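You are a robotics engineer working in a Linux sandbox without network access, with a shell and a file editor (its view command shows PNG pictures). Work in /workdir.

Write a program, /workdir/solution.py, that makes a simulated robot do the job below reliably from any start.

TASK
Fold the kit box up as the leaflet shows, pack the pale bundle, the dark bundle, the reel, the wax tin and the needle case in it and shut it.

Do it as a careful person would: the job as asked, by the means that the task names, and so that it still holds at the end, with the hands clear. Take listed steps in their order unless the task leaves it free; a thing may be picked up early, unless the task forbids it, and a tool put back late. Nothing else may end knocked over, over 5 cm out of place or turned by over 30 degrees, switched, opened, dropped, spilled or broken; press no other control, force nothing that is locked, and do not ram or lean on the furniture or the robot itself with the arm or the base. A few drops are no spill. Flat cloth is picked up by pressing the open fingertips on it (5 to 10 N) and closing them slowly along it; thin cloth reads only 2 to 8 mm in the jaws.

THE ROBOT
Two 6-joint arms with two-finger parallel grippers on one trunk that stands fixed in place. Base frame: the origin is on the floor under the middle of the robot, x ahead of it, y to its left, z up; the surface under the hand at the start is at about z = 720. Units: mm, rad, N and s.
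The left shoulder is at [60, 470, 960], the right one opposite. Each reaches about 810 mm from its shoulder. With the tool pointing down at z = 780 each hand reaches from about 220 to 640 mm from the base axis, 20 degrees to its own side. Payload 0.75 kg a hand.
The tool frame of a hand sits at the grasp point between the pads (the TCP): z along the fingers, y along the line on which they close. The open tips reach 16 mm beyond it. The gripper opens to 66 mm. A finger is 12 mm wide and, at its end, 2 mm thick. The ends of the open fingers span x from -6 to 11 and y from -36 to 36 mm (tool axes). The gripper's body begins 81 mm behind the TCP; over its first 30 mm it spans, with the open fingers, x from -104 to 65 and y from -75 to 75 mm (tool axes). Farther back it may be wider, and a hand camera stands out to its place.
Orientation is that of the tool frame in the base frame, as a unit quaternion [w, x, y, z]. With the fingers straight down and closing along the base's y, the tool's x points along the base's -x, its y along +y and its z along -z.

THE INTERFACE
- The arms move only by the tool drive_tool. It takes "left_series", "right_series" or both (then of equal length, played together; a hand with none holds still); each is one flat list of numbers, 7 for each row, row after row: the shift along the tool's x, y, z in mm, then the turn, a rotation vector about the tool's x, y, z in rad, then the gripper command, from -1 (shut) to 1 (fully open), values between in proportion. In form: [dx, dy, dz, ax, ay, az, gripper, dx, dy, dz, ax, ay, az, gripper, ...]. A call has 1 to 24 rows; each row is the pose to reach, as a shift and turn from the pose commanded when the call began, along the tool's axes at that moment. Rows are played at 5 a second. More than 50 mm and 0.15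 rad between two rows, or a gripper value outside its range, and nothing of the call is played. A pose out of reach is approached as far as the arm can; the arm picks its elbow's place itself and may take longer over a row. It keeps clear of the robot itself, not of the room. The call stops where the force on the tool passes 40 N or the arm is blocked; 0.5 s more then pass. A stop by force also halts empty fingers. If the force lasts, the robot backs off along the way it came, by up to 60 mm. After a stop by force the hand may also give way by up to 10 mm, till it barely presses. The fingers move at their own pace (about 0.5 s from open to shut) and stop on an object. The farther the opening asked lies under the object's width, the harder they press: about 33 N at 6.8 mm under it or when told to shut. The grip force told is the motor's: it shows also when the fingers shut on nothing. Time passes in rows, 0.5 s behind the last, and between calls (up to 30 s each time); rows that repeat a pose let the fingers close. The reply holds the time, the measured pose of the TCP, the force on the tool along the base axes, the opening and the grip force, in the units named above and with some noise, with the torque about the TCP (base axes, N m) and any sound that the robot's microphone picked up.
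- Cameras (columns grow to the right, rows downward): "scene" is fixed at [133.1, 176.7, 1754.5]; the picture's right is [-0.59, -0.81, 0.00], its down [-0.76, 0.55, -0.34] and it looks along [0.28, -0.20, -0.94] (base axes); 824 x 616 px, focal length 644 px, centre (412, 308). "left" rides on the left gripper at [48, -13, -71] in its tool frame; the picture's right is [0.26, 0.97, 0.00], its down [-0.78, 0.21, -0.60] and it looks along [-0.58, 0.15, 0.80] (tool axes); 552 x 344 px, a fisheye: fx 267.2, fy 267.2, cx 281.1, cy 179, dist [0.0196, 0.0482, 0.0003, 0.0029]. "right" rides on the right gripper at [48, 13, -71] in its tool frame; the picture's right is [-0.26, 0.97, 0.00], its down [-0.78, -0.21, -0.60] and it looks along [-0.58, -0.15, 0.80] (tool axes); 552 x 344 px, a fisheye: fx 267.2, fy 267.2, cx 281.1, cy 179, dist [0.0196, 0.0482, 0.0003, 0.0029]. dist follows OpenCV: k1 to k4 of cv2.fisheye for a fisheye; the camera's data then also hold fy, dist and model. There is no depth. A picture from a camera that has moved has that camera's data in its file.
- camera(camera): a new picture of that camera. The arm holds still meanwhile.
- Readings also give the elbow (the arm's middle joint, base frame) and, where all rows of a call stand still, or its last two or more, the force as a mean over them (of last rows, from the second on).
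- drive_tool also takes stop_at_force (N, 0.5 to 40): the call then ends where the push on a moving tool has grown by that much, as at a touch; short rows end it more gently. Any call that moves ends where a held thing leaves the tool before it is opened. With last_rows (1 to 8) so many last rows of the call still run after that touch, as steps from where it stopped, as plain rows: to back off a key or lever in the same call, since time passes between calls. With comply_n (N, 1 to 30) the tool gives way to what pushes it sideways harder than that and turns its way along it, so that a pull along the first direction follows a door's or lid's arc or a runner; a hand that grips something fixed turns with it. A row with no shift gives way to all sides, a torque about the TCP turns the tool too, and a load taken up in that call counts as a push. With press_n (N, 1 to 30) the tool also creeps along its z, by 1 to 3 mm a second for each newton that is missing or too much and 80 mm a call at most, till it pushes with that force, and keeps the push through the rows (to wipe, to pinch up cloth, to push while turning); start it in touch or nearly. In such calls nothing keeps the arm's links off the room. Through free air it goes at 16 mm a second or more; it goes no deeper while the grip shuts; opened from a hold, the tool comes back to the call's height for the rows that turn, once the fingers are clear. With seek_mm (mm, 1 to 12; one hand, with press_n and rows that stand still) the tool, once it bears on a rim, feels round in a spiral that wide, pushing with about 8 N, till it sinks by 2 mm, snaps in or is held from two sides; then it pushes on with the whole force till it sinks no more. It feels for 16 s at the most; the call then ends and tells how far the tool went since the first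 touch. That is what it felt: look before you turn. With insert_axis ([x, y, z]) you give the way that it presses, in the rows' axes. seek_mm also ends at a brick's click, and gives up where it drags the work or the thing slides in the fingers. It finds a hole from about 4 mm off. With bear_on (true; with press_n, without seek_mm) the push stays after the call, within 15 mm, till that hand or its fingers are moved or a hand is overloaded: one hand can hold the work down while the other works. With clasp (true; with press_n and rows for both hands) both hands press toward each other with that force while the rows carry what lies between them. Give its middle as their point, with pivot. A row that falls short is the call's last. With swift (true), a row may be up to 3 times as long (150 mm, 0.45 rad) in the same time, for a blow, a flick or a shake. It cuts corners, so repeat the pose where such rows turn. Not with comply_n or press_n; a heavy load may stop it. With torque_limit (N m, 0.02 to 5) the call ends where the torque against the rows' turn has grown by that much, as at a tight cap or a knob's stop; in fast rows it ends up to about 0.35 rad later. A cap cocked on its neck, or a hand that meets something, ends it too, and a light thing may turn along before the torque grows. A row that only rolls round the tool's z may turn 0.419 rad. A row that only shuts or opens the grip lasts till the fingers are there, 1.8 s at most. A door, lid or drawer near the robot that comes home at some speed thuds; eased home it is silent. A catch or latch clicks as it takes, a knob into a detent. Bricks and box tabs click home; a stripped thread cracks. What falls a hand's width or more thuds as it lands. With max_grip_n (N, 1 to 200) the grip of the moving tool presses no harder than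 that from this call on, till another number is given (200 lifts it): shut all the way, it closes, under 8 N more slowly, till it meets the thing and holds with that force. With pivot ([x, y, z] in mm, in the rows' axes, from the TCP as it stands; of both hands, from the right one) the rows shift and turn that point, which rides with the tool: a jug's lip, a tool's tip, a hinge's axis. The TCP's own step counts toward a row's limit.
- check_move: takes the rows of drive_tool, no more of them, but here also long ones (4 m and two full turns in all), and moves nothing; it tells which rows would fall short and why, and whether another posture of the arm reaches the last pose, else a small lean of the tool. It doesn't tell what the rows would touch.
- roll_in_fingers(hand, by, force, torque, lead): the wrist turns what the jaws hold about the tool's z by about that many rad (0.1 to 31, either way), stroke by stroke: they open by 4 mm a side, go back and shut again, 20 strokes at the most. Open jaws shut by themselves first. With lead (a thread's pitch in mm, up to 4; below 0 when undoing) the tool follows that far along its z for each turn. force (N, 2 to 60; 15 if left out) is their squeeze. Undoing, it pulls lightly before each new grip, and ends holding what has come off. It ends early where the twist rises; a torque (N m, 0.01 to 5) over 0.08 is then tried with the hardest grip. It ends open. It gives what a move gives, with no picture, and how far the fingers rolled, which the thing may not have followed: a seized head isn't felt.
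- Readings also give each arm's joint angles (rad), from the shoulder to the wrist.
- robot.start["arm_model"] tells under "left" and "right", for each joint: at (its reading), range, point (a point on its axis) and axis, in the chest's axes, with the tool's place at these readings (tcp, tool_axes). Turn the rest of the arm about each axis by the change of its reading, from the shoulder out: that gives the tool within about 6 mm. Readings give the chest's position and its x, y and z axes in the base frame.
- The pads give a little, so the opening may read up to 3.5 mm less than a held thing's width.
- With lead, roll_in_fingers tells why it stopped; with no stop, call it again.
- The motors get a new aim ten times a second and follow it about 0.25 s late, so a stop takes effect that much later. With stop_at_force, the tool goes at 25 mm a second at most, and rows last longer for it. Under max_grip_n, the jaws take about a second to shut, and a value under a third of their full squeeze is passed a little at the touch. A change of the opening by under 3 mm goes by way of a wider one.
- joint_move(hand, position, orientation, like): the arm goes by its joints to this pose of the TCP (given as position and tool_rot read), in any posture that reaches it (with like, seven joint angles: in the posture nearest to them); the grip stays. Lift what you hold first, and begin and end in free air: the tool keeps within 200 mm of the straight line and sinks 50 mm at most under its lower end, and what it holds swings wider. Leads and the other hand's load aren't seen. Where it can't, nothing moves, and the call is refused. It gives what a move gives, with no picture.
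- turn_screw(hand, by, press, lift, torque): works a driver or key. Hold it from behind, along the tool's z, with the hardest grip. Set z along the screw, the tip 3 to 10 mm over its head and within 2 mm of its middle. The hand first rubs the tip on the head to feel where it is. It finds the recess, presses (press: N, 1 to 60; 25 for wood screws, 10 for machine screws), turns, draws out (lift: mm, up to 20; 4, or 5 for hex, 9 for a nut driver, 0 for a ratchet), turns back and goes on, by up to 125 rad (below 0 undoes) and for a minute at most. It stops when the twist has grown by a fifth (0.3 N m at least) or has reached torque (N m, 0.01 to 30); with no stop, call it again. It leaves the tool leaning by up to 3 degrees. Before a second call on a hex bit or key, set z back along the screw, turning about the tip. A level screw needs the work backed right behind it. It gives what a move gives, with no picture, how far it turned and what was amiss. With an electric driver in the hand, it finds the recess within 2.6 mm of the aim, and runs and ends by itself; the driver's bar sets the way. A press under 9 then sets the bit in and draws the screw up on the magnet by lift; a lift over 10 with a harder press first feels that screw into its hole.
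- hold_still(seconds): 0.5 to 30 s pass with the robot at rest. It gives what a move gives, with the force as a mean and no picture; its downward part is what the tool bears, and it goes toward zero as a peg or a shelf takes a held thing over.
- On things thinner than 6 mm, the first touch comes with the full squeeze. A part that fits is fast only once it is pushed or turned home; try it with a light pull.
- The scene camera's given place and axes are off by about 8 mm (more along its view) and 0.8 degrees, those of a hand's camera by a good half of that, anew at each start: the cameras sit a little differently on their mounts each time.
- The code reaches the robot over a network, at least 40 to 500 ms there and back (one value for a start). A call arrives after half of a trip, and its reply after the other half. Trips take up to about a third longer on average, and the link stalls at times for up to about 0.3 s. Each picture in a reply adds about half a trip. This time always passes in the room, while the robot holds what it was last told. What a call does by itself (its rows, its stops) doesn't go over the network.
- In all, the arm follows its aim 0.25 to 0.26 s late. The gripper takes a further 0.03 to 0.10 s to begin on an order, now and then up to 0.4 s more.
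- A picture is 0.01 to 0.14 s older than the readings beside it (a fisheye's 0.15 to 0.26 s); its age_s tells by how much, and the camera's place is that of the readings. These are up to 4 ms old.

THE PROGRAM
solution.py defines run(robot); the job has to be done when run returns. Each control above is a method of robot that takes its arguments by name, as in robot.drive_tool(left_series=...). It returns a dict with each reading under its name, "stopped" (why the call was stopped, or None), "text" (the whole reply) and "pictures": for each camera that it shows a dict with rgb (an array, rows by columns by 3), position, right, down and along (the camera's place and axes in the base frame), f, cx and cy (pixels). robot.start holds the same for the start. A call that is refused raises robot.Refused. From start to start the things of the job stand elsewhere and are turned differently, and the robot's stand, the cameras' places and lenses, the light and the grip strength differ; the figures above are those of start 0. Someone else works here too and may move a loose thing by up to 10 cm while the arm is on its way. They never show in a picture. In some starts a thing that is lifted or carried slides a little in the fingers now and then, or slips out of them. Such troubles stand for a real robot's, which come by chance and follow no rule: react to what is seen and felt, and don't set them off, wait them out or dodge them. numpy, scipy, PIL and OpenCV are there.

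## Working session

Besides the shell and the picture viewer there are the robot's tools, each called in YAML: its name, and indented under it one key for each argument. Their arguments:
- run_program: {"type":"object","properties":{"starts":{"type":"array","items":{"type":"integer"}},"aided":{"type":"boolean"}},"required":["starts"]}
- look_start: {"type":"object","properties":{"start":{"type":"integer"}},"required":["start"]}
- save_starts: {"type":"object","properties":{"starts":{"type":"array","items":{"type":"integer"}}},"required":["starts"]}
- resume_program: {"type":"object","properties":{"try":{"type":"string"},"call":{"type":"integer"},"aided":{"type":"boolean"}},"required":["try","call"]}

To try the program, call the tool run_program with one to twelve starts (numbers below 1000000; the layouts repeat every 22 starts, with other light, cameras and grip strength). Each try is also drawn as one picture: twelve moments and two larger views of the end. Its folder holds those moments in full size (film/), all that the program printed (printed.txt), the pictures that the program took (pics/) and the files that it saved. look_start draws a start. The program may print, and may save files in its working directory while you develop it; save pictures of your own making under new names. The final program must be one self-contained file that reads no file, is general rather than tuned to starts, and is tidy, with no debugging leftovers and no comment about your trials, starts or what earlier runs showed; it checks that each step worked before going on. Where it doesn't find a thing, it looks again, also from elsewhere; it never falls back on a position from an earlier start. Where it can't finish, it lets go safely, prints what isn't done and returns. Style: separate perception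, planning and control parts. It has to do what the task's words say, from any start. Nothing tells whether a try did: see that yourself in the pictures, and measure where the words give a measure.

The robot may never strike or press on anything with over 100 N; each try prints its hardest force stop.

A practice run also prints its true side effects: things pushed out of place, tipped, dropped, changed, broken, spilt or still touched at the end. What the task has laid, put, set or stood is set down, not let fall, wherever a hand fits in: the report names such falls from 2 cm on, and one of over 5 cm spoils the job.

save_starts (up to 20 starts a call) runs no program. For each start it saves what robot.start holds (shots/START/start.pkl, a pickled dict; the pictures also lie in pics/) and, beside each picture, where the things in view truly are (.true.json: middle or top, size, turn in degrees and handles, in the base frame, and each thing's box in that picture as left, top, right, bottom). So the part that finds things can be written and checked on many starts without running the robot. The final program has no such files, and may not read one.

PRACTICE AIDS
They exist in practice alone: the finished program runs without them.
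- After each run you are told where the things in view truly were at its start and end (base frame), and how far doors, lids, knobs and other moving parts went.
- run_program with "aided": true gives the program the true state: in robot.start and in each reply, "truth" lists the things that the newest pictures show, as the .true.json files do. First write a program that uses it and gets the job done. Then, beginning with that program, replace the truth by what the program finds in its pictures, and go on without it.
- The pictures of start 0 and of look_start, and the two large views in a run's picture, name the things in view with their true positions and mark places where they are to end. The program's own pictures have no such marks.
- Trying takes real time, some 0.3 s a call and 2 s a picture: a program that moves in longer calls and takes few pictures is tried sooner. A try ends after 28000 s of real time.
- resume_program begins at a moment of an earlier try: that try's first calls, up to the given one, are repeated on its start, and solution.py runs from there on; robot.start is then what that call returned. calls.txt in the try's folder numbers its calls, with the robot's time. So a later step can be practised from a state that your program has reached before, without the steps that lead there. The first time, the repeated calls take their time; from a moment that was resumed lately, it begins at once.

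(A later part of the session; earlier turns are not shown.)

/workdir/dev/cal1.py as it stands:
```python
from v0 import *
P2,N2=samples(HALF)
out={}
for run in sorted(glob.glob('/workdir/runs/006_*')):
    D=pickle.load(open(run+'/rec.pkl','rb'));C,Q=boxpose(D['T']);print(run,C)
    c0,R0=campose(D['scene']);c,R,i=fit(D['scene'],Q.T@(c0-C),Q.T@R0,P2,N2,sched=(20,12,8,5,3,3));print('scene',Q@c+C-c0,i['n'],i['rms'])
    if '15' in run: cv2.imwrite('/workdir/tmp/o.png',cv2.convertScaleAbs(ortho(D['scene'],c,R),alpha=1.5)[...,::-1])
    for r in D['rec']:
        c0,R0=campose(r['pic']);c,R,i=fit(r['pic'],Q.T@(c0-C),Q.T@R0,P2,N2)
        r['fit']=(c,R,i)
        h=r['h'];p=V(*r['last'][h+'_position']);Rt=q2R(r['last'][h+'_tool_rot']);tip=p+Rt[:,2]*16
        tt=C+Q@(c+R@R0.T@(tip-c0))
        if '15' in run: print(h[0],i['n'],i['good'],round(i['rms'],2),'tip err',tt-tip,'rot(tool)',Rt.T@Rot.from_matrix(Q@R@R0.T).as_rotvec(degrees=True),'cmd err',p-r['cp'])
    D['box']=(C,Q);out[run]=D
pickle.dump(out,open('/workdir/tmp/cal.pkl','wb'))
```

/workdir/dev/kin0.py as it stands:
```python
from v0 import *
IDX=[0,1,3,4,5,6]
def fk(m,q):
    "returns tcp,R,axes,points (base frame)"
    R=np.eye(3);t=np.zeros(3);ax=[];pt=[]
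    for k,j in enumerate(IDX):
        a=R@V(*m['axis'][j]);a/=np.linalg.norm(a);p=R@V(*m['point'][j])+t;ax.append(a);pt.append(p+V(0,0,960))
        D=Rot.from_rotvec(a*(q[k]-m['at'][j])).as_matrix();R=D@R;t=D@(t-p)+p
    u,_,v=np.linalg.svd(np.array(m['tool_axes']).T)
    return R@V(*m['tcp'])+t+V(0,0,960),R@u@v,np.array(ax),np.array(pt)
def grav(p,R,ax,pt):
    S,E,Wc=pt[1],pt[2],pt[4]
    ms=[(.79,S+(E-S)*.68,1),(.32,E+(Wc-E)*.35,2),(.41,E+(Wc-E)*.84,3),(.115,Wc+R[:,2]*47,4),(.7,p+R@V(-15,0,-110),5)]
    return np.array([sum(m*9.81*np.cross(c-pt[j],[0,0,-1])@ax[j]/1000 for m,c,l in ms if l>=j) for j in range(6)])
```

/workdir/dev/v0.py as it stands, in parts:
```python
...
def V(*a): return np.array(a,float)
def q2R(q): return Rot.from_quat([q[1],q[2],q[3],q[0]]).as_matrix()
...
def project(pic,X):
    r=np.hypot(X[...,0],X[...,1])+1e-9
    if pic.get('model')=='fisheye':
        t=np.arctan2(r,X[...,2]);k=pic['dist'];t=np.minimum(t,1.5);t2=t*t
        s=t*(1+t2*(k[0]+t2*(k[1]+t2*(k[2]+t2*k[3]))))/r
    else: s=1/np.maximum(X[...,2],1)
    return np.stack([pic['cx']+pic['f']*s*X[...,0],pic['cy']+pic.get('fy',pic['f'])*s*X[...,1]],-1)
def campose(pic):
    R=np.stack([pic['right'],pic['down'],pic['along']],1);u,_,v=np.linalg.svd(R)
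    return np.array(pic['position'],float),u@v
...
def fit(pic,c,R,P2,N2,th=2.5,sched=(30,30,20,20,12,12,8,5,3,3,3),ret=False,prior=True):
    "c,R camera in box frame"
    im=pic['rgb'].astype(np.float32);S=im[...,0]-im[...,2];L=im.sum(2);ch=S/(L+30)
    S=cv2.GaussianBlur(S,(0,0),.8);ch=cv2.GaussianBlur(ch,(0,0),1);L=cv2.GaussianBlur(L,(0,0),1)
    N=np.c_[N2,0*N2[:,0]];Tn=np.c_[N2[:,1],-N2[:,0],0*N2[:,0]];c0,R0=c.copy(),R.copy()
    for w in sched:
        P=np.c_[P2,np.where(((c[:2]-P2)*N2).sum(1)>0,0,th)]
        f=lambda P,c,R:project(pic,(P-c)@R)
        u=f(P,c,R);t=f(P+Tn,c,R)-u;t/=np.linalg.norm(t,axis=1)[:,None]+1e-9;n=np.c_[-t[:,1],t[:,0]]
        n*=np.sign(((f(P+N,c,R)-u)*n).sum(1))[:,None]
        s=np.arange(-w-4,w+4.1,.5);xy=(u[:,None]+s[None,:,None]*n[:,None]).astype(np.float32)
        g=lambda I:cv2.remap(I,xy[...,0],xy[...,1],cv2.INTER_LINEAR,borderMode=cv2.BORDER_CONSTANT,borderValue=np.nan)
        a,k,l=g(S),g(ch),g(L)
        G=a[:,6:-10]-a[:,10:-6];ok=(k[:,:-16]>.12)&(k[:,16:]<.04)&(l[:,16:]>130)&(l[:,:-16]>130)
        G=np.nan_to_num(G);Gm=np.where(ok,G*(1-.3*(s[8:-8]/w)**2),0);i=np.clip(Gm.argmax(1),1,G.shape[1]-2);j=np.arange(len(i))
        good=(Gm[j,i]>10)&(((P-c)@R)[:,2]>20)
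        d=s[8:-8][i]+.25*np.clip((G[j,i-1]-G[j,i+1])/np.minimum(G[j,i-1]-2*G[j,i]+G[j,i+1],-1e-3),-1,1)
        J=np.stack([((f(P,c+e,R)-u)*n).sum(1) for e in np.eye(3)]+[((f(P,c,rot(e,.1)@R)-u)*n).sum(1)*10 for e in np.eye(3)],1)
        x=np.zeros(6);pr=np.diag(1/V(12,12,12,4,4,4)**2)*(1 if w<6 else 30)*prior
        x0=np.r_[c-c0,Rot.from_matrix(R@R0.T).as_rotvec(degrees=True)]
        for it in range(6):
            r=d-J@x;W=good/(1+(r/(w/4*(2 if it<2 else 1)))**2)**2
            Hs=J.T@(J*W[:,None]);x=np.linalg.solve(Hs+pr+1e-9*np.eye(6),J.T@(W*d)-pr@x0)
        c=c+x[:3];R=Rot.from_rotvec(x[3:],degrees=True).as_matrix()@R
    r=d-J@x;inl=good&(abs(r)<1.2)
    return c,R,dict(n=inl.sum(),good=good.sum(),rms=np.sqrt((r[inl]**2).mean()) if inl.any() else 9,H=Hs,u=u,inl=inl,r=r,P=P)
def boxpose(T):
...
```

```bash
cd /workdir/dev && cat > cal4.py <<'E'
from kin0 import *
import sys
out=pickle.load(open('/workdir/tmp/cal.pkl','rb'))
np.set_printoptions(precision=2)
def build(D,h):
    C,Q=D['box'];rows=[];ql=None
    for r in D['rec']:
        if r['h']!=h: continue
        q=np.array(r['last'][h+'_joint angles'])[IDX];p,R,ax,pt=fk(D['model'][h],q)
        c0,R0=campose(r['pic']);c,Rc,i=r['fit'];c=C+Q@c;Rc=Q@Rc
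        J=np.r_[np.cross(ax,c0-pt).T*np.pi/180,ax.T];e=np.r_[c-c0,Rot.from_matrix(Rc@R0.T).as_rotvec(degrees=True)]
        Q6=np.kron(np.eye(2),Q);cov=Q6@np.linalg.inv(i['H']/.6**2+1e-6*np.eye(6))@Q6.T+np.diag([.3,.3,.3,.05,.05,.05])**2
        tau=grav(p,R,ax,pt);dq=np.sign(q-ql) if ql is not None else 0*q;ql=q
        tip=p+16*R[:,2];lev=tip-c0
        M=np.c_[np.eye(3),np.cross(np.eye(3),lev).T*np.pi/180]
        rows.append(dict(J=J,e=e,W=np.linalg.cholesky(np.linalg.inv(cov)).T,tau=tau,dq=dq,R=R,q=q,M=M,c0=c0,pt=pt,ax=ax,n=i['n']))
    return [r for r in rows if r['n']>50]
F={'off':lambda r:r['J'],'mount':lambda r:np.kron(np.eye(2),r['R']),'flex':lambda r:(r['J']*r['tau'])[:,1:5],
 'play':lambda r:(r['J']*np.tanh(r['tau']/.03))[:,3:5],'dir':lambda r:r['J']*r['dq'],'gain':lambda r:r['J']*r['q'],
 'sin':lambda r:np.c_[r['J']*np.sin(r['q']),r['J']*np.cos(r['q'])],
 'base':lambda r:np.r_[np.c_[np.eye(3),np.cross(np.eye(3),r['c0']-r['pt'][1]).T*np.pi/180],np.c_[np.zeros((3,3)),np.eye(3)]]}
if __name__=='__main__':
  for feats in [['off','mount'],['off','mount','flex'],['off','mount','play'],['off','mount','dir'],['off','mount','gain'],['off','mount','base'],['off','mount','flex','play','dir']]:
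    print(feats)
    for run,D in out.items():
        for h in('left','right'):
            rows=build(D,h);A=[np.concatenate([F[f](r) for f in feats],1) for r in rows]
            AA=np.concatenate([r['W']@a for r,a in zip(rows,A)]);b=np.concatenate([r['W']@r['e'] for r in rows])
            x=np.linalg.solve(AA.T@AA+np.eye(AA.shape[1])/25,AA.T@b)
            res=np.array([r['M']@(r['e']-a@x) for r,a in zip(rows,A)])
            print('  ',run[-2:],h[0],'chi %.1f'%np.sqrt(((AA@x-b)**2).mean()),'tip',res.std(0),x)
E
python3 cal4.py
```

```text
['off', 'mount']
   14 l chi 2.0 tip [1.89 1.42 1.84] [-0.76 -0.35  0.21  1.79  0.42 -1.77  0.39 -0.9  -1.66  0.23 -0.49  1.75]
   14 r chi 1.5 tip [1.5  1.13 0.87] [-0.82  0.32 -0.39  2.02  0.8  -1.46 -1.86  0.37  2.79  0.08  0.03 -0.49]
   15 l chi 2.3 tip [1.74 1.07 1.19] [ 1.73  0.13 -0.36 -3.47 -0.72  0.68  0.94 -5.32 -2.5   0.28  0.44 -1.89]
   15 r chi 1.7 tip [1.08 0.81 0.74] [-0.03  0.84 -1.19 -0.37  1.44  0.39  6.44  0.39 -8.05 -0.67 -0.03  0.45]
   t9 l chi 2.7 tip [2.14 1.57 1.27] [ 0.88 -0.44  0.81 -0.83 -2.39  0.2  -6.06 -1.78  6.2  -0.35 -0.28 -1.58]
   t9 r chi 2.7 tip [1.13 2.07 1.41] [-0.    1.22 -1.55 -1.7   2.61  0.15 -6.31  4.92 -4.35 -0.07  0.41  1.82]
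['off', 'mount', 'flex']
   14 l chi 2.0 tip [1.88 1.41 1.83] [-0.76 -0.62  0.3   1.8   0.39 -0.76  0.51 -0.11 -1.29  0.21 -0.49  2.75  0.03 -0.02 -0.2   0.42]
   14 r chi 1.4 tip [1.5  1.12 0.85] [-0.8   0.45 -0.6   2.    0.77 -1.6  -1.85  0.47  2.23  0.08  0.04 -0.35 -0.01  0.05 -0.3  -0.24]
   15 l chi 2.2 tip [1.68 1.14 1.16] [ 1.73 -0.14  0.19 -3.49 -0.65  1.64  1.17 -4.61 -1.91  0.27  0.39 -0.93  0.03 -0.17  0.53  0.25]
   15 r chi 1.6 tip [1.08 0.8  0.74] [-0.03  1.15 -1.38 -0.37  1.42  0.4   6.57  0.37 -8.7  -0.67 -0.01  0.44 -0.03  0.04 -0.42 -0.24]
   t9 l chi 2.6 tip [2.09 1.58 1.3 ] [ 0.88 -1.09  1.04 -0.83 -2.35  0.49 -6.13 -1.55  6.92 -0.35 -0.31 -1.29  0.06 -0.04  0.48 -0.11]
   t9 r chi 2.5 tip [1.04 1.89 1.4 ] [ 0.05  1.97 -2.07 -1.75  2.49  0.13 -6.08  4.86 -5.18 -0.06  0.43  1.86 -0.09  0.17 -0.71 -0.23]
['off', 'mount', 'play']
   14 l chi 2.0 tip [1.87 1.4  1.84] [-0.75 -0.37  0.22  1.8   0.39 -1.09  0.49 -0.33 -1.5   0.22 -0.49  2.42 -0.01  0.06]
   14 r chi 1.5 tip [1.5  1.12 0.87] [-0.81  0.36 -0.41  2.02  0.79 -1.52 -1.84  0.42  2.53  0.09  0.03 -0.44 -0.03 -0.02]
   15 l chi 2.3 tip [1.71 1.11 1.18] [ 1.73  0.08 -0.36 -3.47 -0.68  1.2   1.05 -4.9  -2.08  0.27  0.41 -1.37  0.08  0.02]
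   15 r chi 1.6 tip [1.1  0.8  0.74] [-0.03  0.87 -1.19 -0.38  1.42  0.59  6.52  0.21 -8.25 -0.67 -0.02  0.25 -0.05 -0.  ]
   t9 l chi 2.7 tip [2.11 1.59 1.27] [ 0.88 -0.45  0.8  -0.83 -2.34  0.66 -5.98 -1.34  6.33 -0.34 -0.31 -1.12  0.07 -0.05]
   t9 r chi 2.7 tip [1.01 1.98 1.45] [ 0.01  1.25 -1.54 -1.74  2.57  0.15 -6.23  4.86 -4.64 -0.06  0.42  1.82 -0.11  0.04]
['off', 'mount', 'dir']
   14 l chi 2.0 tip [1.86 1.42 1.89] [-0.76 -0.36  0.22  1.79  0.42 -1.29  0.47 -0.59 -1.6   0.24 -0.49  2.22  0.    0.01 -0.    0.04 -0.03 -0.01]
   14 r chi 1.4 tip [1.47 1.14 0.85] [-0.81  0.32 -0.38  2.02  0.8  -1.22 -1.86  0.13  2.75  0.08  0.02 -0.73  0.01 -0.02 -0.02  0.03  0.02  0.03]
   15 l chi 2.2 tip [1.73 1.04 1.16] [ 1.73  0.1  -0.37 -3.47 -0.68  1.2   1.02 -4.99 -2.2   0.28  0.42 -1.38  0.   -0.   -0.01 -0.11 -0.   -0.05]
   15 r chi 1.6 tip [1.11 0.79 0.75] [-0.03  0.89 -1.21 -0.37  1.43  0.66  6.53  0.24 -8.36 -0.67 -0.02  0.19 -0.01  0.01  0.01  0.05  0.01  0.06]
   t9 l chi 2.7 tip [2.12 1.58 1.24] [ 0.88 -0.45  0.83 -0.83 -2.41 -0.03 -6.08 -2.02  6.14 -0.36 -0.27 -1.82 -0.    0.02 -0.02  0.04 -0.01  0.01]
   t9 r chi 2.6 tip [1.04 1.99 1.33] [ 0.01  1.29 -1.59 -1.71  2.6  -0.75 -6.34  5.71 -4.57 -0.07  0.4   2.73 -0.03 -0.05  0.05  0.06  0.02 -0.03]
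['off', 'mount', 'gain']
   14 l chi 2.0 tip [1.89 1.43 1.79] [-0.77 -0.5   0.27  1.79  0.6  -1.28  0.38 -0.59 -1.25  0.22 -0.48  2.2   0.02  0.13 -0.01  0.03 -0.17 -0.02]
   14 r chi 1.4 tip [1.52 1.12 0.87] [-0.81  0.41 -0.52  2.    0.66 -1.39 -1.83  0.39  2.16  0.1   0.02 -0.57 -0.    0.02  0.05  0.16  0.12  0.04]
   15 l chi 2.2 tip [1.67 1.1  1.19] [ 1.82  0.03 -0.43 -3.49 -0.71  1.2   1.09 -4.9  -2.23  0.29  0.43 -1.38 -0.1   0.1   0.05 -0.22  0.01 -0.02]
   15 r chi 1.5 tip [1.01 0.77 0.8 ] [ 0.02  0.97 -1.83 -0.35  1.12  0.77  6.63  0.16 -9.18 -0.64 -0.03  0.03 -0.07  0.14  0.32  0.22  0.33  0.06]
   t9 l chi 2.6 tip [2.13 1.47 1.26] [ 0.47 -0.78  1.35 -0.83 -2.09  1.12 -6.02 -1.04  7.76 -0.39 -0.26 -0.66  0.42  0.09 -0.27 -0.17 -0.26  0.02]
   t9 r chi 2.4 tip [1.26 1.58 1.35] [ 0.46  1.76 -1.69 -1.72  2.32  0.69 -5.65  4.66 -6.35 -0.02  0.36  1.29 -0.56 -0.45  0.04  0.3   0.1  -0.02]
['off', 'mount', 'base']
   14 l chi 1.5 tip [1.79 1.28 1.84] [-0.21  0.66 -0.13  1.83  0.61 -1.04  0.56 -0.65 -3.84  0.27 -0.51  2.16  1.02  2.85 -3.93 -0.67 -0.76  0.21]
   14 r chi 1.3 tip [1.47 1.1  0.81] [-0.26  0.88 -0.43  2.17  0.68 -1.56 -1.8   0.57  2.88  0.07  0.02 -0.19  1.92 -1.79  0.92  0.22 -0.42 -0.26]
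   15 l chi 1.6 tip [1.35 0.96 1.1 ] [ 0.55 -0.48 -0.47 -3.67 -0.42  3.41  1.37 -2.44 -3.58  0.27  0.44  1.39 -5.26 -3.83 -4.89  0.11  0.29 -0.55]
   15 r chi 1.4 tip [1.06 0.66 0.61] [ 0.07  0.71 -0.64 -0.22  1.26  1.13  6.95 -0.48 -7.82 -0.74 -0.06 -0.2   2.32  0.83  0.04  0.   -0.31  0.07]
   t9 l chi 1.8 tip [2.01 1.32 1.33] [ 0.16  0.71 -0.3  -0.96 -2.14  2.45 -6.21  0.23  5.03 -0.44 -0.14  1.12 -8.67  0.45 -2.26 -0.47 -0.44 -0.16]
   t9 r chi 1.5 tip [0.86 1.23 1.06] [ 0.32  0.77 -0.24 -1.34  2.2   3.65 -4.43  2.66 -3.74 -0.1   0.26 -1.28  7.6   0.46 -0.64  0.01 -0.56  0.32]
['off', 'mount', 'flex', 'play', 'dir']
   14 l chi 1.9 tip [1.88 1.4  1.84] [-0.75 -0.62  0.24  1.8   0.41 -0.42  0.57  0.13 -1.23  0.23 -0.5   3.08  0.03 -0.   -0.47  0.31  0.06  0.02  0.01  0.    0.01  0.04 -0.   -0.01]
   14 r chi 1.4 tip [1.48 1.13 0.82] [-0.8   0.32 -0.44  1.99  0.79 -1.55 -1.9   0.42  2.37  0.08  0.03 -0.4   0.01  0.01 -0.38 -0.25  0.03  0.01  0.01 -0.02 -0.01  0.01  0.01  0.03]
   15 l chi 2.2 tip [1.69 1.11 1.14] [ 1.73 -0.15  0.35 -3.5  -0.64  1.75  1.15 -4.57 -1.85  0.28  0.39 -0.84  0.03 -0.21  0.59  0.25 -0.06  0.01  0.01 -0.01 -0.03 -0.07  0.   -0.05]
   15 r chi 1.5 tip [1.09 0.79 0.73] [-0.04  1.22 -1.5  -0.36  1.42  0.09  6.53  0.7  -8.95 -0.66 -0.    0.75 -0.03  0.07 -0.54 -0.46  0.04  0.03 -0.01  0.01  0.01  0.03 -0.01  0.06]
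   t9 l chi 2.6 tip [2.07 1.6  1.3 ] [ 0.88 -1.04  1.05 -0.84 -2.37  0.5  -6.09 -1.58  6.98 -0.35 -0.3  -1.29  0.05 -0.04  0.3   0.    0.05 -0.02  0.    0.   -0.01  0.06 -0.01  0.  ]
   t9 r chi 2.4 tip [1.   1.84 1.29] [ 0.04  1.75 -2.34 -1.73  2.48 -0.49 -6.16  5.5  -5.13 -0.08  0.43  2.49 -0.06  0.27 -1.15 -0.22  0.1  -0.02 -0.03  0.    0.08 -0.02  0.02 -0.02]
```

```bash
cd /workdir/dev && cat > fing.py <<'E'
from v0 import *
out=pickle.load(open('/workdir/tmp/cal.pkl','rb'))
rows=[]
for h in('left','right'):
    row=[]
    for run,D in out.items():
        rs=[r for r in D['rec'] if r['h']==h]
        im=np.median([r['pic']['rgb'] for r in rs],0).astype(np.uint8)
        r=rs[0];c,R=campose(r['pic']);p=V(*r['last'][h+'_position']);Rt=q2R(r['last'][h+'_tool_rot'])
        print(h,np.round(Rt.T@(c-p),2),np.round(Rt.T@R,3).tolist())
        k=5;ims=[]
        for s in(-1,1):
            P=np.array([(x,s*33,16) for x in(-6,0,6,11)])
            u=project(r['pic'],(p+P@Rt.T-c)@R);x0,y0=(u.mean(0)-[27,30]).astype(int)
            a=cv2.resize(cv2.convertScaleAbs(im[y0:y0+70,x0:x0+54],alpha=1.8),None,fx=k,fy=k,interpolation=cv2.INTER_CUBIC)
            for v in u: cv2.circle(a,tuple(((v-[x0,y0]+.5)*k).astype(int).tolist()),2,(0,255,0),-1)
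            ims.append(a)
        row.append(np.hstack(ims))
    rows.append(np.hstack(row))
cv2.imwrite('/workdir/tmp/a.png',np.vstack(rows)[...,::-1])
E
python3 fing.py
```

```text
left [ 47.8 -12.6 -70.4] [[0.255, -0.776, -0.577], [0.967, 0.203, 0.155], [-0.003, -0.597, 0.802]]
left [ 47.9 -13.3 -70.6] [[0.256, -0.777, -0.575], [0.967, 0.206, 0.152], [-0.0, -0.595, 0.804]]
left [ 48.3 -13.1 -70.8] [[0.257, -0.775, -0.577], [0.966, 0.206, 0.153], [0.0, -0.597, 0.802]]
right [ 47.5  12.8 -71.1] [[-0.257, -0.776, -0.577], [0.967, -0.208, -0.151], [-0.003, -0.596, 0.803]]
right [ 48.   12.9 -70.8] [[-0.256, -0.776, -0.577], [0.967, -0.205, -0.154], [0.001, -0.597, 0.802]]
right [ 48.4  12.7 -70.8] [[-0.254, -0.777, -0.576], [0.967, -0.205, -0.151], [-0.001, -0.596, 0.803]]
```

View /workdir/tmp/a.png

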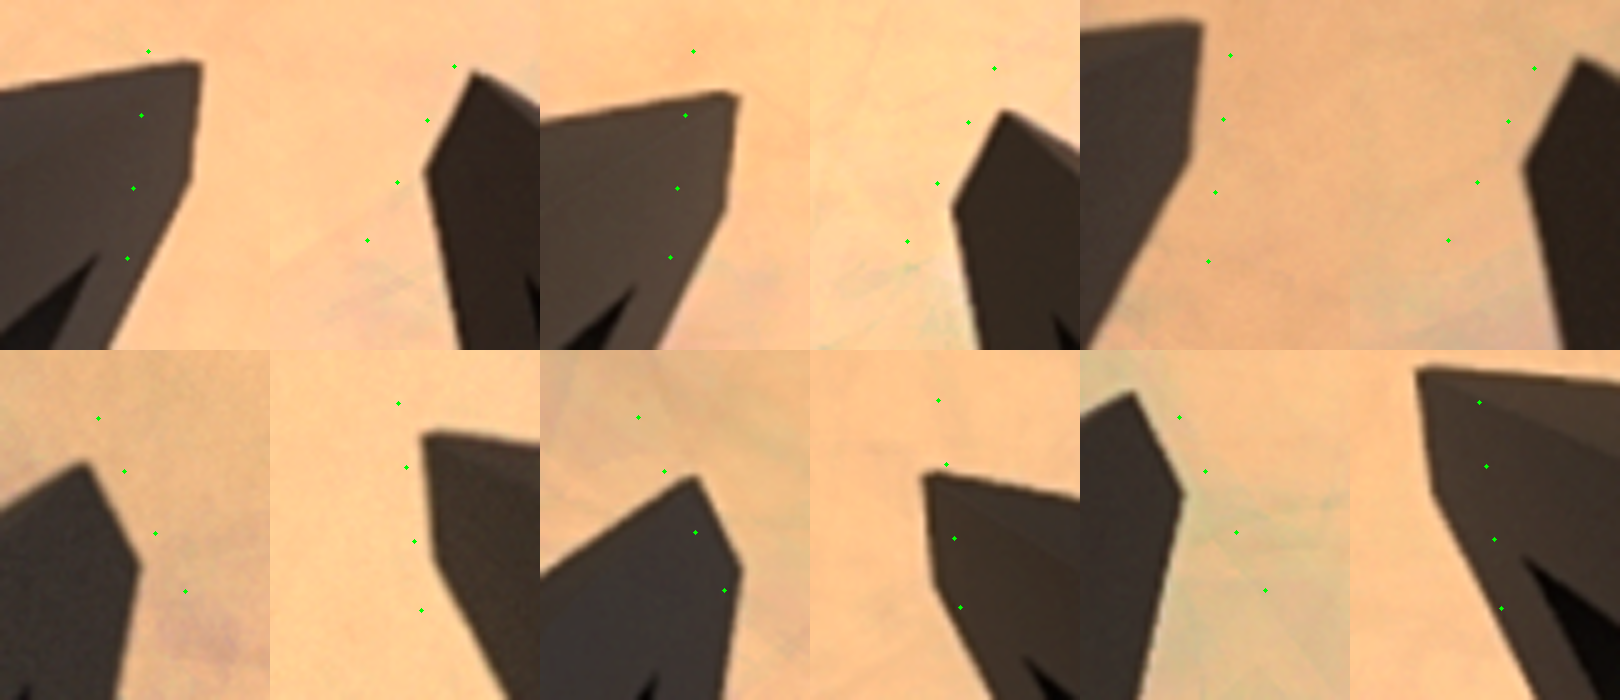

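```bash
cd /workdir/dev && sed -i 's/r=r,P=P)/r=r,P=P,nrm=n,obs=u+n*d[:,None])/' v0.py && python3 cal1.py >/dev/null && cat > cal5.py <<'E'
from kin0 import *
from scipy.optimize import least_squares
out=pickle.load(open('/workdir/tmp/cal.pkl','rb'))
np.set_printoptions(precision=2)
RV=lambda v:Rot.from_rotvec(v,degrees=True).as_matrix()
N=dict(off=6,mount=6,base=6,link=2,foc=4,flex=4,box=3,bias=1)
def prep(D,h):
    C,Q=D['box'];rows=[]
    for r in D['rec']:
        if r['h']!=h or r['fit'][2]['n']<50: continue
        q=np.array(r['last'][h+'_joint angles'])[IDX];p,R,ax,pt=fk(D['model'][h],q);c0,R0=campose(r['pic']);i=r['fit'][2];k=i['inl']
        rows.append(dict(p=p,R=R,ax=ax,pt=pt,c0=c0,R0=R0,P=i['P'][k]@Q.T+C,n=i['nrm'][k],obs=i['obs'][k],pic=r['pic'],tau=grav(p,R,ax,pt),fit=(C+Q@r['fit'][0],Q@r['fit'][1]),q=q))
    return rows
def pose(r,x):
    c=r['c0']+r['R']@x['mount'][:3];R=RV(r['R']@x['mount'][3:])@r['R0']
    dq=x['off']+np.r_[0,x['flex']*r['tau'][1:5],0]
    for j in range(5,-1,-1):
        if j==2: c=c+x['link'][1]*r['ax'][3]
        if j==1: c=c+x['link'][0]*(r['pt'][2]-r['pt'][1])/306
        M=RV(r['ax'][j]*dq[j]);c=M@(c-r['pt'][j])+r['pt'][j];R=M@R
    M=RV(x['base'][3:]);return M@(c-r['pt'][1])+r['pt'][1]+x['base'][:3],M@R
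def unpack(v,feats):
    x={k:np.zeros(n) for k,n in N.items()};i=0
    for f in feats: x[f]=v[i:i+N[f]];i+=N[f]
    return x
def res(v,rows,feats):
    x=unpack(v,feats);o=[]
    for r in rows:
        c,R=pose(r,x);p=r['pic'];p=dict(p,f=p['f']*(1+x['foc'][0]/100),fy=p['fy']*(1+x['foc'][0]/100),cx=p['cx']+x['foc'][1],cy=p['cy']+x['foc'][2],dist=p['dist']+V(x['foc'][3]/100,0,0,0))
        o.append(((project(p,(r['P']-c)@R)-r['obs'])*r['n']).sum(1)+x['bias'])
    return np.r_[np.concatenate(o),v/3]
for feats in [['off','mount'],['off','mount','base'],['off','mount','base','link'],['off','mount','base','foc','bias'],['off','mount','base','flex']]:
    print(feats)
    for run,D in out.items():
        for h in('left','right'):
            rows=prep(D,h);s=least_squares(res,np.zeros(sum(N[f] for f in feats)),args=(rows,feats),method='lm');x=unpack(s.x,feats)
            e=[]
            for r in rows:
                c,R=pose(r,x);l=r['R0'].T@(r['p']+16*r['R'][:,2]-r['c0']);e.append(c+R@l-r['fit'][0]-r['fit'][1]@l)
            print('  ',run[-2:],h[0],'rms %.2f'%s.fun.std(),'tip',np.std(e,0),s.x)
E
time python3 cal5.py
```

```text
['off', 'mount']
   14 l rms 0.59 tip [1.85 1.44 1.78] [-0.74 -0.11 -0.05  1.79  0.61 -1.96 -0.02 -1.23 -2.61  0.25 -0.46  1.47]
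   14 r rms 0.47 tip [1.47 1.22 0.86] [-0.85  0.26 -0.35  2.05  0.85 -0.98 -2.19 -0.4   3.22  0.02  0.09 -0.99]
   15 l rms 0.85 tip [1.68 1.31 1.14] [ 1.68 -0.06 -0.13 -3.41 -0.77 -2.49 -0.76 -7.96 -1.5   0.27  0.49 -4.92]
   15 r rms 0.50 tip [1.13 0.78 0.78] [-0.05  0.53 -0.85 -0.31  1.3   0.24  5.88  0.32 -7.04 -0.68  0.1   0.54]
   t9 l rms 1.02 tip [2.09 1.51 1.27] [ 0.78 -0.34  0.64 -0.65 -2.19  1.44 -5.75 -0.81  6.19 -0.41 -0.29 -0.17]
   t9 r rms 1.07 tip [1.31 2.22 1.38] [-0.07  1.13 -1.48 -1.58  2.64 -1.67 -7.35  5.47 -3.84 -0.2   0.47  3.49]
['off', 'mount', 'base']
   14 l rms 0.47 tip [1.78 1.28 1.84] [-0.23  0.45 -0.04  1.87  0.58 -0.84  0.25 -0.73 -3.07  0.21 -0.48  2.42  0.7   2.62 -3.27 -0.53 -0.67  0.23]
   14 r rms 0.43 tip [1.42 1.24 0.85] [-0.32  0.24 -0.26  2.14  0.76 -2.56 -2.41  0.98  3.83  0.02  0.05  0.73  1.45 -0.94  0.74 -0.09 -0.14 -0.32]
   15 l rms 0.46 tip [1.38 1.08 1.09] [ 0.56 -0.32 -0.51 -3.69 -0.4   3.71  1.19 -2.14 -3.    0.27  0.48  1.69 -5.43 -3.44 -4.43  0.03  0.21 -0.56]
   15 r rms 0.42 tip [1.07 0.69 0.7 ] [ 0.04  0.21 -0.45 -0.21  1.25  0.62  6.55 -0.21 -7.09 -0.74 -0.01  0.23  1.75  1.13 -0.63 -0.18 -0.14  0.04]
   t9 l rms 0.55 tip [1.99 1.35 1.32] [ 0.12  0.31 -0.19 -0.97 -2.13  3.76 -6.05  0.95  5.69 -0.47 -0.13  2.48 -8.98  0.01 -1.8  -0.23 -0.2  -0.12]
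   t9 r rms 0.46 tip [0.82 1.32 1.01] [ 0.29  0.41 -0.19 -1.29  2.27  3.31 -4.53  3.11 -3.04 -0.06  0.26 -1.08  7.69  0.8  -0.41 -0.15 -0.3   0.29]
['off', 'mount', 'base', 'link']
   14 l rms 0.47 tip [1.76 1.31 1.83] [-0.22  0.55 -0.07  1.86  0.58 -0.82  0.26 -0.75 -2.87  0.21 -0.48  2.43  0.38  3.16 -3.15 -0.59 -0.7   0.23  0.47 -0.27]
   14 r rms 0.42 tip [1.39 1.28 0.83] [-0.31  0.55 -0.34  2.14  0.75 -2.24 -2.38  0.8   4.41  0.03  0.05  0.43  0.3  -2.66  1.59  0.06 -0.27 -0.31  1.    1.14]
   15 l rms 0.46 tip [1.4  1.09 1.1 ] [ 0.56 -0.22 -0.54 -3.68 -0.42  3.78  1.21 -2.07 -2.93  0.27  0.48  1.76 -5.68 -3.19 -3.58 -0.01  0.16 -0.56 -0.51 -0.57]
   15 r rms 0.41 tip [0.97 0.74 0.68] [ 0.03  0.49 -0.49 -0.21  1.25  0.26  6.27  0.19 -6.62 -0.72  0.02  0.59  0.41 -0.3  -0.1  -0.   -0.29  0.04  1.18  1.14]
   t9 l rms 0.55 tip [1.99 1.36 1.35] [ 0.13  0.51 -0.27 -0.95 -2.13  3.79 -6.1   1.01  5.85 -0.46 -0.12  2.5  -9.65  1.   -1.35 -0.32 -0.31 -0.13  0.22 -0.73]
   t9 r rms 0.45 tip [0.81 1.3  0.98] [ 0.27  0.38 -0.13 -1.31  2.26  3.29 -4.45  3.14 -2.57 -0.04  0.24 -1.08  7.08  0.7  -0.73 -0.14 -0.3   0.27  1.12  0.09]
['off', 'mount', 'base', 'foc', 'bias']
   14 l rms 0.44 tip [1.6  1.47 1.8 ] [-0.23  0.72 -0.17  1.86  0.62 -0.51  0.83 -0.89 -4.53  0.35 -0.53  2.82  0.69  2.71 -3.34 -0.64 -0.74  0.23  0.48 -1.11  0.21  0.09 -0.29]
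   14 r rms 0.39 tip [1.46 1.18 0.84] [-0.31  0.3  -0.23  2.14  0.72 -1.87 -1.99  0.53  3.67 -0.03  0.18  0.03  1.71 -0.76  0.81 -0.08 -0.17 -0.31  0.26  0.13 -0.6   0.1  -0.54]
   15 l rms 0.43 tip [1.59 1.21 1.06] [ 0.56 -0.13 -0.57 -3.71 -0.38  3.14  1.57 -3.31 -4.29  0.63  0.43  1.38 -5.51 -3.37 -4.58 -0.09  0.15 -0.55  0.35 -2.59 -0.21  0.25 -0.04]
   15 r rms 0.36 tip [1.12 0.68 0.66] [ 0.05  0.4  -0.43 -0.2   1.23  0.38  6.7   0.   -7.78 -0.63  0.1   0.54  2.31  1.28 -0.96 -0.03 -0.21  0.05  0.4  -0.8  -0.18 -0.04 -0.58]
   t9 l rms 0.53 tip [2.1  1.51 1.33] [ 0.14  0.34 -0.18 -0.92 -2.12  4.03 -5.33  0.42  4.73 -0.12 -0.24  3.01 -8.63  0.11 -2.35 -0.26 -0.26 -0.13  0.59 -2.66 -0.03 -0.22 -0.2 ]
   t9 r rms 0.41 tip [0.9  1.32 1.05] [ 0.27  0.5  -0.18 -1.3   2.24  2.99 -4.62  3.1  -3.56  0.08  0.33 -0.67  7.09  1.31 -0.99 -0.11 -0.4   0.28  0.12 -1.07  0.21  0.15 -0.51]
['off', 'mount', 'base', 'flex']
   14 l rms 0.46 tip [1.76 1.31 1.82] [-0.22 -0.18  0.38  1.87  0.64 -0.91  0.21 -0.88 -3.14  0.2  -0.48  2.31  1.34  2.17 -4.38 -0.44 -0.58  0.22  0.04 -0.08 -0.01  0.02]
   14 r rms 0.42 tip [1.43 1.2  0.85] [-0.33 -0.08 -0.18  2.13  0.85 -2.25 -2.28  0.81  2.88  0.03  0.06  0.42  1.18 -0.63 -0.53 -0.28 -0.06 -0.32  0.01 -0.03 -0.36 -0.27]
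   15 l rms 0.46 tip [1.41 1.12 1.08] [ 0.56 -0.12 -0.48 -3.69 -0.42  3.36  1.1  -2.46 -2.57  0.26  0.47  1.34 -5.7  -3.17 -3.46 -0.02  0.18 -0.56 -0.   -0.04  0.08  0.17]
   15 r rms 0.42 tip [1.04 0.67 0.71] [ 0.04  0.09 -0.44 -0.21  1.32  0.64  6.6  -0.16 -7.98 -0.72  0.    0.21  1.8   1.27 -1.84 -0.24 -0.1   0.04  0.   -0.01 -0.26 -0.21]
   t9 l rms 0.54 tip [2.   1.36 1.35] [ 0.15  0.63 -0.1  -0.93 -2.13  3.2  -6.27  0.53  6.02 -0.45 -0.13  1.86 -8.96  0.73 -0.96 -0.32 -0.36 -0.15 -0.   -0.07  0.15  0.1 ]
   t9 r rms 0.45 tip [0.83 1.28 0.99] [ 0.28  0.18 -0.21 -1.32  2.27  3.34 -4.53  3.04 -3.26 -0.05  0.27 -1.13  7.68  1.02 -0.76 -0.19 -0.2   0.27  0.01  0.03 -0.17  0.  ]
real	0m40.055s
user	0m23.519s
sys	0m0.314s
```

```bash
cd /workdir/dev && cat > cal6.py <<'E'
from kin0 import *
out=pickle.load(open('/workdir/tmp/cal.pkl','rb'))
np.set_printoptions(precision=2)
for run,D in out.items():
  for h in('left','right'):
    E=[];S=[];T=[];ql=None;DQ=[]
    for r in D['rec']:
        if r['h']!=h: continue
        q=np.array(r['last'][h+'_joint angles'])[IDX];p,R,ax,pt=fk(D['model'][h],q)
        p=V(*r['last'][h+'_position']);R=q2R(r['last'][h+'_tool_rot'])
        J=np.r_[np.cross(ax,p-pt).T,ax.T];e=np.linalg.solve(J,np.r_[p-r['cp'],Rot.from_matrix(R@r['cR'].T).as_rotvec()])
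        if ql is not None:
            dq=np.linalg.solve(J,np.r_[r['cp']-pl,Rot.from_matrix(r['cR']@Rl.T).as_rotvec()])
            E.append(np.degrees(e));S.append(np.sign(dq));T.append(grav(p,R,ax,pt))
            if '15' in run and h=='left': print(E[-1],np.degrees(dq).round(0),V(*r['last'][h+'_mean force']),T[-1][1:3])
        ql=q;pl=r['cp'];Rl=r['cR']
    E=np.array(E);S=np.array(S);T=np.array(T)
    print(run[-2:],h,'mean+',np.array([np.median(E[S[:,j]>0,j]) for j in range(6)]),'mean-',np.array([np.median(E[S[:,j]<0,j]) for j in range(6)]))
E
python3 cal6.py
```

```text
14 left mean+ [-0.17 -0.32 -0.46 -0.18 -0.15 -0.26] mean- [ 0.13  1.01  0.23 -0.02  0.43  0.23]
14 right mean+ [-0.01 -0.06 -0.39  0.06 -0.19 -0.22] mean- [0.04 1.16 0.41 0.16 0.19 0.17]
[-0.05  1.09 -0.52 -0.05  0.29  0.16] [  8.   3.  -0. -36.  -9. 107.] [ 8.44 -8.05 -4.31] [8.02 3.15]
[-0.1   1.24 -0.86 -0.37  0.43  0.5 ] [  12.  -12.   18.  -26.  -13. -146.] [ 7.89 -8.88 -2.24] [8.27 3.32]
[-0.1  -0.2   0.13  0.03  0.03 -0.3 ] [  9.  33. -56. -29.  45. 114.] [-6.78 11.23  2.26] [8.89 3.47]
[ 0.03  1.28  0.14 -0.28  0.15  0.14] [  -3.    0.  -17.   44.   40. -129.] [-0.01 -1.06 -5.82] [7.91 3.61]
[ 0.08 -0.48  0.54 -0.39 -0.19 -0.02] [-20.  10.  -6.  18.  36.  73.] [-6.36  7.77  1.29] [6.93 2.94]
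[-0.05  1.35 -0.81 -0.05  0.5   0.47] [  2.  -7.   6.  -7.  -9. -46.] [ 6.57 -9.49 -3.58] [6.82 3.12]
[ 0.18 -0.79  0.89 -0.96 -0.05  0.96] [  -6.   20.  -30.   65.  -10. -106.] [-6.18  8.62  1.87] [8.17 3.67]
[-0.16 -0.18 -0.05 -0.32  0.45  0.02] [ 11.   8. -18. -15.  16. -53.] [-5.05 11.67  0.63] [8.91 3.87]
[-0.04  1.48 -0.75 -0.17  0.65 -0.34] [ -5. -13.  33.  41. -40.  62.] [  7.25 -11.57  -3.72] [7.87 3.67]
[-0.18 -0.47  0.38  0.08 -0.06  0.19] [  1.  19.  -9. -43.  20. -23.] [-7.09 10.88  2.01] [8.76 3.49]
[ 0.17 -0.41  0.38 -0.34  0.08  0.13] [ -1.  17. -48.  20.  40. -66.] [-10.16  13.44  -0.92] [9.1  3.77]
[-0.25  1.13 -0.57  0.5   0.71 -0.55] [ -8.  -8.  28. -15. -31.   9.] [ 8.7  -9.09 -4.51] [7.77 3.36]
[-0.15  1.24 -0.6  -0.16  0.45 -0.4 ] [ 3. -1.  4. 15. -6.  5.] [ 7.96 -9.78 -4.06] [7.64 3.34]
[ 0.06 -0.01 -0.22 -0.36  0.27 -0.19] [ -4.  32. -69.  25.  63. 117.] [-7.06 13.46  0.2 ] [8.86 3.53]
[ 0.05  0.31  0.23  0.81 -0.2  -0.85] [ -46.   10.  -16.   36.   82. -166.] [ 1.55 -1.68 -3.13] [5.88 3.14]
[-0.04 -0.56  0.3  -0.32  0.33  0.19] [ 10.  15. -15. -69.   1.  42.] [-6.04  6.17  2.16] [7.17 3.38]
[-0.08  0.9  -0.33  0.04 -0.09 -0.17] [-13.  -8.  19.  45.   3.  47.] [ 8.36 -6.25 -4.6 ] [6.74 3.19]
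[ 0.13 -0.39  0.23 -0.32 -0.15  0.45] [ -1.  36. -63.   6.  41. -84.] [-9.11  6.02  1.42] [8.6  3.53]
[-0.15  1.05 -0.29 -0.05  0.05  0.17] [  28.  -30.   79. -106.  -54.  -20.] [  4.59 -11.16  -4.21] [7.17 3.05]
[ 0.12 -0.03 -0.47 -0.17  0.41 -0.55] [-18.  13. -37.  27.  13. 107.] [-10.55  13.71  -1.39] [9.07 3.72]
[ 0.03  1.43 -0.7  -0.33  0.44 -0.39] [ -9. -19.  40.  25. -30.  69.] [ 11.66 -11.53  -2.28] [8.37 3.5 ]
[-0.02 -0.57 -0.15 -0.52 -0.03  0.4 ] [  3.  10.   6.  43. -32. -36.] [ 1.54 -1.35  3.33] [8.49 3.44]
[-0.16 -0.36  0.46  0.04 -0.1  -0.19] [  5.  28. -58. -30.  50.  98.] [-8.5  11.72  1.71] [9.23 3.69]
[ 0.08  1.4  -0.63 -0.29  0.44  0.2 ] [-27.   5.  -9.  29.  29.  32.] [-2.63  1.6  -4.15] [9.05 3.51]
[-0.01  1.36 -0.56 -0.26  0.01  0.16] [ 42.  -4.  12. -40.  15.   0.] [  4.75 -10.2   -3.11] [7.59 3.26]
15 left mean+ [-0.1  -0.28 -0.58 -0.3   0.03 -0.19] mean- [ 0.06  1.24  0.23 -0.05  0.43  0.19]
15 right mean+ [-0.05 -0.18 -0.52 -0.21  0.16 -0.05] mean- [0.06 0.82 0.16 0.05 0.37 0.19]
t9 left mean+ [-0.27  0.4  -0.1  -1.4  -0.21  0.3 ] mean- [-0.18  1.94  0.68 -0.94  0.17  0.51]
t9 right mean+ [-0.14 -0.18 -0.49 -0.36  0.07  0.08] mean- [ 0.1   1.04 -0.02 -0.21  0.24  0.24]
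```

```bash
cd /workdir/dev && cat > cal7.py <<'E'
from kin0 import *
out=pickle.load(open('/workdir/tmp/cal.pkl','rb'))
np.set_printoptions(precision=2)
for run,D in out.items():
  for h in('left','right'):
    E=[];T=[];G=[]
    for r in D['rec']:
        if r['h']!=h: continue
        q=np.array(r['last'][h+'_joint angles'])[IDX];p,R,ax,pt=fk(D['model'][h],q)
        p=V(*r['last'][h+'_position']);R=q2R(r['last'][h+'_tool_rot'])
        J=np.r_[np.cross(ax,p-pt).T,ax.T];e=np.linalg.solve(J,np.r_[p-r['cp'],Rot.from_matrix(R@r['cR'].T).as_rotvec()])
        E.append(e);T.append(J.T@np.r_[V(*r['last'][h+'_mean force'])/1000,r['last'][h+'_moment']]);G.append(grav(p,R,ax,pt))
    E=np.array(E);T=np.array(T);G=np.array(G)
    print(run[-2:],h)
    for j in range(6):
        A=np.c_[T[:,j],np.ones(len(T)),G[:,j]*(j>0)];x=np.linalg.lstsq(A,E[:,j],rcond=None)[0]
        print('   ',j,'k %.0f'%(1/x[0]),'bias %.2f'%np.degrees(x[1]),'grav deg/Nm %.3f'%np.degrees(x[2]),'res %.2f'%np.degrees((A@x-E[:,j]).std()),'tau pct',np.percentile(T[:,j],[15,50,85]))
E
python3 cal7.py
```

```text
14 left
    0 k -1735 bias -0.07 grav deg/Nm 0.000 res 0.16 tau pct [-0.75 -0.08  0.68]
    1 k -109 bias 1.48 grav deg/Nm -0.075 res 0.65 tau pct [0.23 0.83 1.28]
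    2 k 533 bias -0.60 grav deg/Nm 0.133 res 0.31 tau pct [-2.99 -2.25  3.65]
    3 k 121 bias -0.11 grav deg/Nm -0.051 res 0.24 tau pct [-0.18  0.04  0.19]
    4 k -1818 bias 0.21 grav deg/Nm -0.056 res 0.32 tau pct [-2.21 -1.24  2.45]
    5 k 35 bias -0.02 grav deg/Nm 2.564 res 0.34 tau pct [-0.05  0.    0.07]
14 right
    0 k 3323 bias 0.01 grav deg/Nm 0.000 res 0.12 tau pct [-0.62  0.05  1.19]
    1 k 416 bias 4.76 grav deg/Nm -0.542 res 0.59 tau pct [0.26 0.75 2.15]
    2 k 402 bias -1.52 grav deg/Nm 0.469 res 0.36 tau pct [-3.04  0.77  3.38]
    3 k 4497 bias 0.06 grav deg/Nm -0.429 res 0.25 tau pct [-0.27 -0.02  0.2 ]
    4 k -1027 bias -0.07 grav deg/Nm 0.586 res 0.39 tau pct [-2.22 -0.28  2.59]
    5 k 24 bias -0.08 grav deg/Nm 4.314 res 0.28 tau pct [-0.05  0.01  0.05]
15 left
    0 k 2945 bias -0.02 grav deg/Nm 0.000 res 0.11 tau pct [-1.07 -0.09  0.72]
    1 k 243 bias 2.91 grav deg/Nm -0.331 res 0.74 tau pct [-0.05  0.71  1.33]
    2 k 434 bias 1.26 grav deg/Nm -0.429 res 0.32 tau pct [-2.93  1.64  3.42]
    3 k -1678 bias -0.18 grav deg/Nm 0.059 res 0.32 tau pct [-0.23  0.03  0.2 ]
    4 k -1434 bias 0.18 grav deg/Nm 0.260 res 0.25 tau pct [-2.1   0.21  2.5 ]
    5 k 20 bias -0.00 grav deg/Nm 0.194 res 0.36 tau pct [-0.05  0.01  0.06]
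15 right
    0 k 3165 bias -0.00 grav deg/Nm 0.000 res 0.16 tau pct [-0.47 -0.14  0.43]
    1 k 196 bias 1.50 grav deg/Nm -0.184 res 0.68 tau pct [-0.3   0.6   1.27]
    2 k 434 bias -0.31 grav deg/Nm 0.042 res 0.37 tau pct [-2.51  1.06  3.08]
    3 k 175 bias -0.07 grav deg/Nm -0.370 res 0.21 tau pct [-0.17  0.11  0.21]
    4 k -1143 bias 0.23 grav deg/Nm 0.260 res 0.24 tau pct [-1.72  0.46  2.04]
    5 k -63 bias 0.12 grav deg/Nm -4.033 res 0.29 tau pct [-0.08 -0.01  0.06]
t9 left
    0 k 768 bias -0.19 grav deg/Nm 0.000 res 0.14 tau pct [-0.72 -0.14  0.52]
    1 k 350 bias 5.09 grav deg/Nm -0.487 res 0.72 tau pct [0.12 0.85 1.4 ]
    2 k 350 bias 0.23 grav deg/Nm 0.001 res 0.30 tau pct [-2.73  2.23  3.46]
    3 k 220 bias -1.22 grav deg/Nm 1.007 res 0.38 tau pct [-0.16  0.05  0.19]
    4 k -1454 bias -0.06 grav deg/Nm 0.886 res 0.24 tau pct [-1.68  1.34  2.78]
    5 k -76 bias 0.40 grav deg/Nm 5.499 res 0.38 tau pct [-0.08  0.    0.07]
t9 right
    0 k 2244 bias -0.03 grav deg/Nm 0.000 res 0.15 tau pct [-0.67  0.    0.77]
    1 k 317 bias 0.21 grav deg/Nm -0.002 res 0.64 tau pct [-0.02  0.42  0.8 ]
    2 k 507 bias -0.23 grav deg/Nm 0.017 res 0.25 tau pct [-2.44  2.36  2.91]
    3 k -217 bias -0.28 grav deg/Nm 0.520 res 0.20 tau pct [-0.32 -0.03  0.1 ]
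    4 k -2409 bias 0.18 grav deg/Nm 0.123 res 0.21 tau pct [-1.87  1.34  1.87]
    5 k 16 bias 0.25 grav deg/Nm 0.897 res 0.26 tau pct [-0.06 -0.02  0.06]
```

```bash
cd /workdir/dev && cat > cal7.py <<'E'
from kin0 import *
out=pickle.load(open('/workdir/tmp/cal.pkl','rb'))
np.set_printoptions(precision=2)
for run,D in out.items():
  for h in('left','right'):
    E=[];T=[];G=[];F=[];Js=[]
    for r in D['rec']:
        if r['h']!=h: continue
        q=np.array(r['last'][h+'_joint angles'])[IDX];p,R,ax,pt=fk(D['model'][h],q)
        p=V(*r['last'][h+'_position']);R=q2R(r['last'][h+'_tool_rot'])
        J=np.r_[np.cross(ax,p-pt).T,ax.T];e=np.linalg.solve(J,np.r_[p-r['cp'],Rot.from_matrix(R@r['cR'].T).as_rotvec()])
        E.append(e);T.append(J.T@np.r_[V(*r['last'][h+'_mean force'])/1000,0,0,0]);G.append(grav(p,R,ax,pt));F.append(r['last'][h+'_mean force'])
    E=np.array(E);T=np.array(T);G=np.array(G)
    print(run[-2:],h)
    if '15' in run and h=='left': print(np.c_[np.degrees(E[:,:3]),T[:,:3]][:14])
    for j in range(3):
        A=np.c_[T[:,j],np.ones(len(T))];x=np.linalg.lstsq(A,E[:,j],rcond=None)[0]
        print('   ',j,'k %.0f'%(1/x[0]),'bias %.2f'%np.degrees(x[1]),'res %.2f'%np.degrees((A@x-E[:,j]).std()),'tau pct',np.percentile(T[:,j],[15,50,85]))
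E
python3 cal7.py
```

```text
14 left
    0 k -1444 bias -0.07 res 0.16 tau pct [-0.65 -0.07  0.71]
    1 k -78 bias 1.04 res 0.58 tau pct [0.14 0.72 1.48]
    2 k 518 bias -0.16 res 0.31 tau pct [-3.19 -2.41  3.88]
14 right
    0 k 4597 bias 0.01 res 0.12 tau pct [-0.72  0.05  1.29]
    1 k 3381 bias 0.46 res 0.74 tau pct [0.02 0.88 2.21]
    2 k 355 bias 0.07 res 0.36 tau pct [-3.2   0.93  3.61]
15 left
[[ 0.04 -0.27 -0.22  1.33  1.21  3.49]
 [-0.05  1.09 -0.52 -0.54  0.3  -2.96]
 [-0.1   1.24 -0.86 -0.21 -0.77 -3.53]
 [-0.1  -0.2   0.13 -1.27  0.83  3.42]
 [ 0.03  1.28  0.14  0.31  3.13  1.71]
 [ 0.08 -0.48  0.54 -0.43  0.79  3.41]
 [-0.05  1.35 -0.81  0.79  0.24 -3.25]
 [ 0.18 -0.79  0.89 -0.12  0.07  2.73]
 [-0.16 -0.18 -0.05 -0.94  0.71  3.16]
 [-0.04  1.48 -0.75 -0.11  0.87 -2.98]
 [-0.18 -0.47  0.38 -1.33  0.83  3.48]
 [ 0.17 -0.41  0.38 -0.08  1.8   4.26]
 [-0.25  1.13 -0.57  0.39  0.67 -3.02]
 [-0.15  1.24 -0.6   0.13  0.35 -3.3 ]]
    0 k 4259 bias -0.02 res 0.11 tau pct [-1.01 -0.12  0.81]
    1 k 609 bias 0.34 res 0.81 tau pct [-0.    0.75  1.54]
    2 k 521 bias -0.20 res 0.33 tau pct [-3.08  1.84  3.53]
15 right
    0 k 6734 bias -0.00 res 0.16 tau pct [-0.57 -0.14  0.41]
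    1 k 325 bias 0.13 res 0.72 tau pct [-0.48  0.75  1.35]
    2 k 452 bias -0.17 res 0.37 tau pct [-2.66  1.06  3.25]
t9 left
    0 k 949 bias -0.19 res 0.14 tau pct [-0.75 -0.12  0.67]
    1 k 440 bias 0.98 res 0.83 tau pct [0.09 0.72 1.48]
    2 k 367 bias 0.23 res 0.31 tau pct [-2.98  2.17  3.4 ]
t9 right
    0 k 4176 bias -0.03 res 0.15 tau pct [-0.81 -0.01  0.77]
    1 k 1127 bias 0.24 res 0.65 tau pct [0.   0.42 0.86]
    2 k 539 bias -0.17 res 0.25 tau pct [-2.63  2.45  3.05]
```

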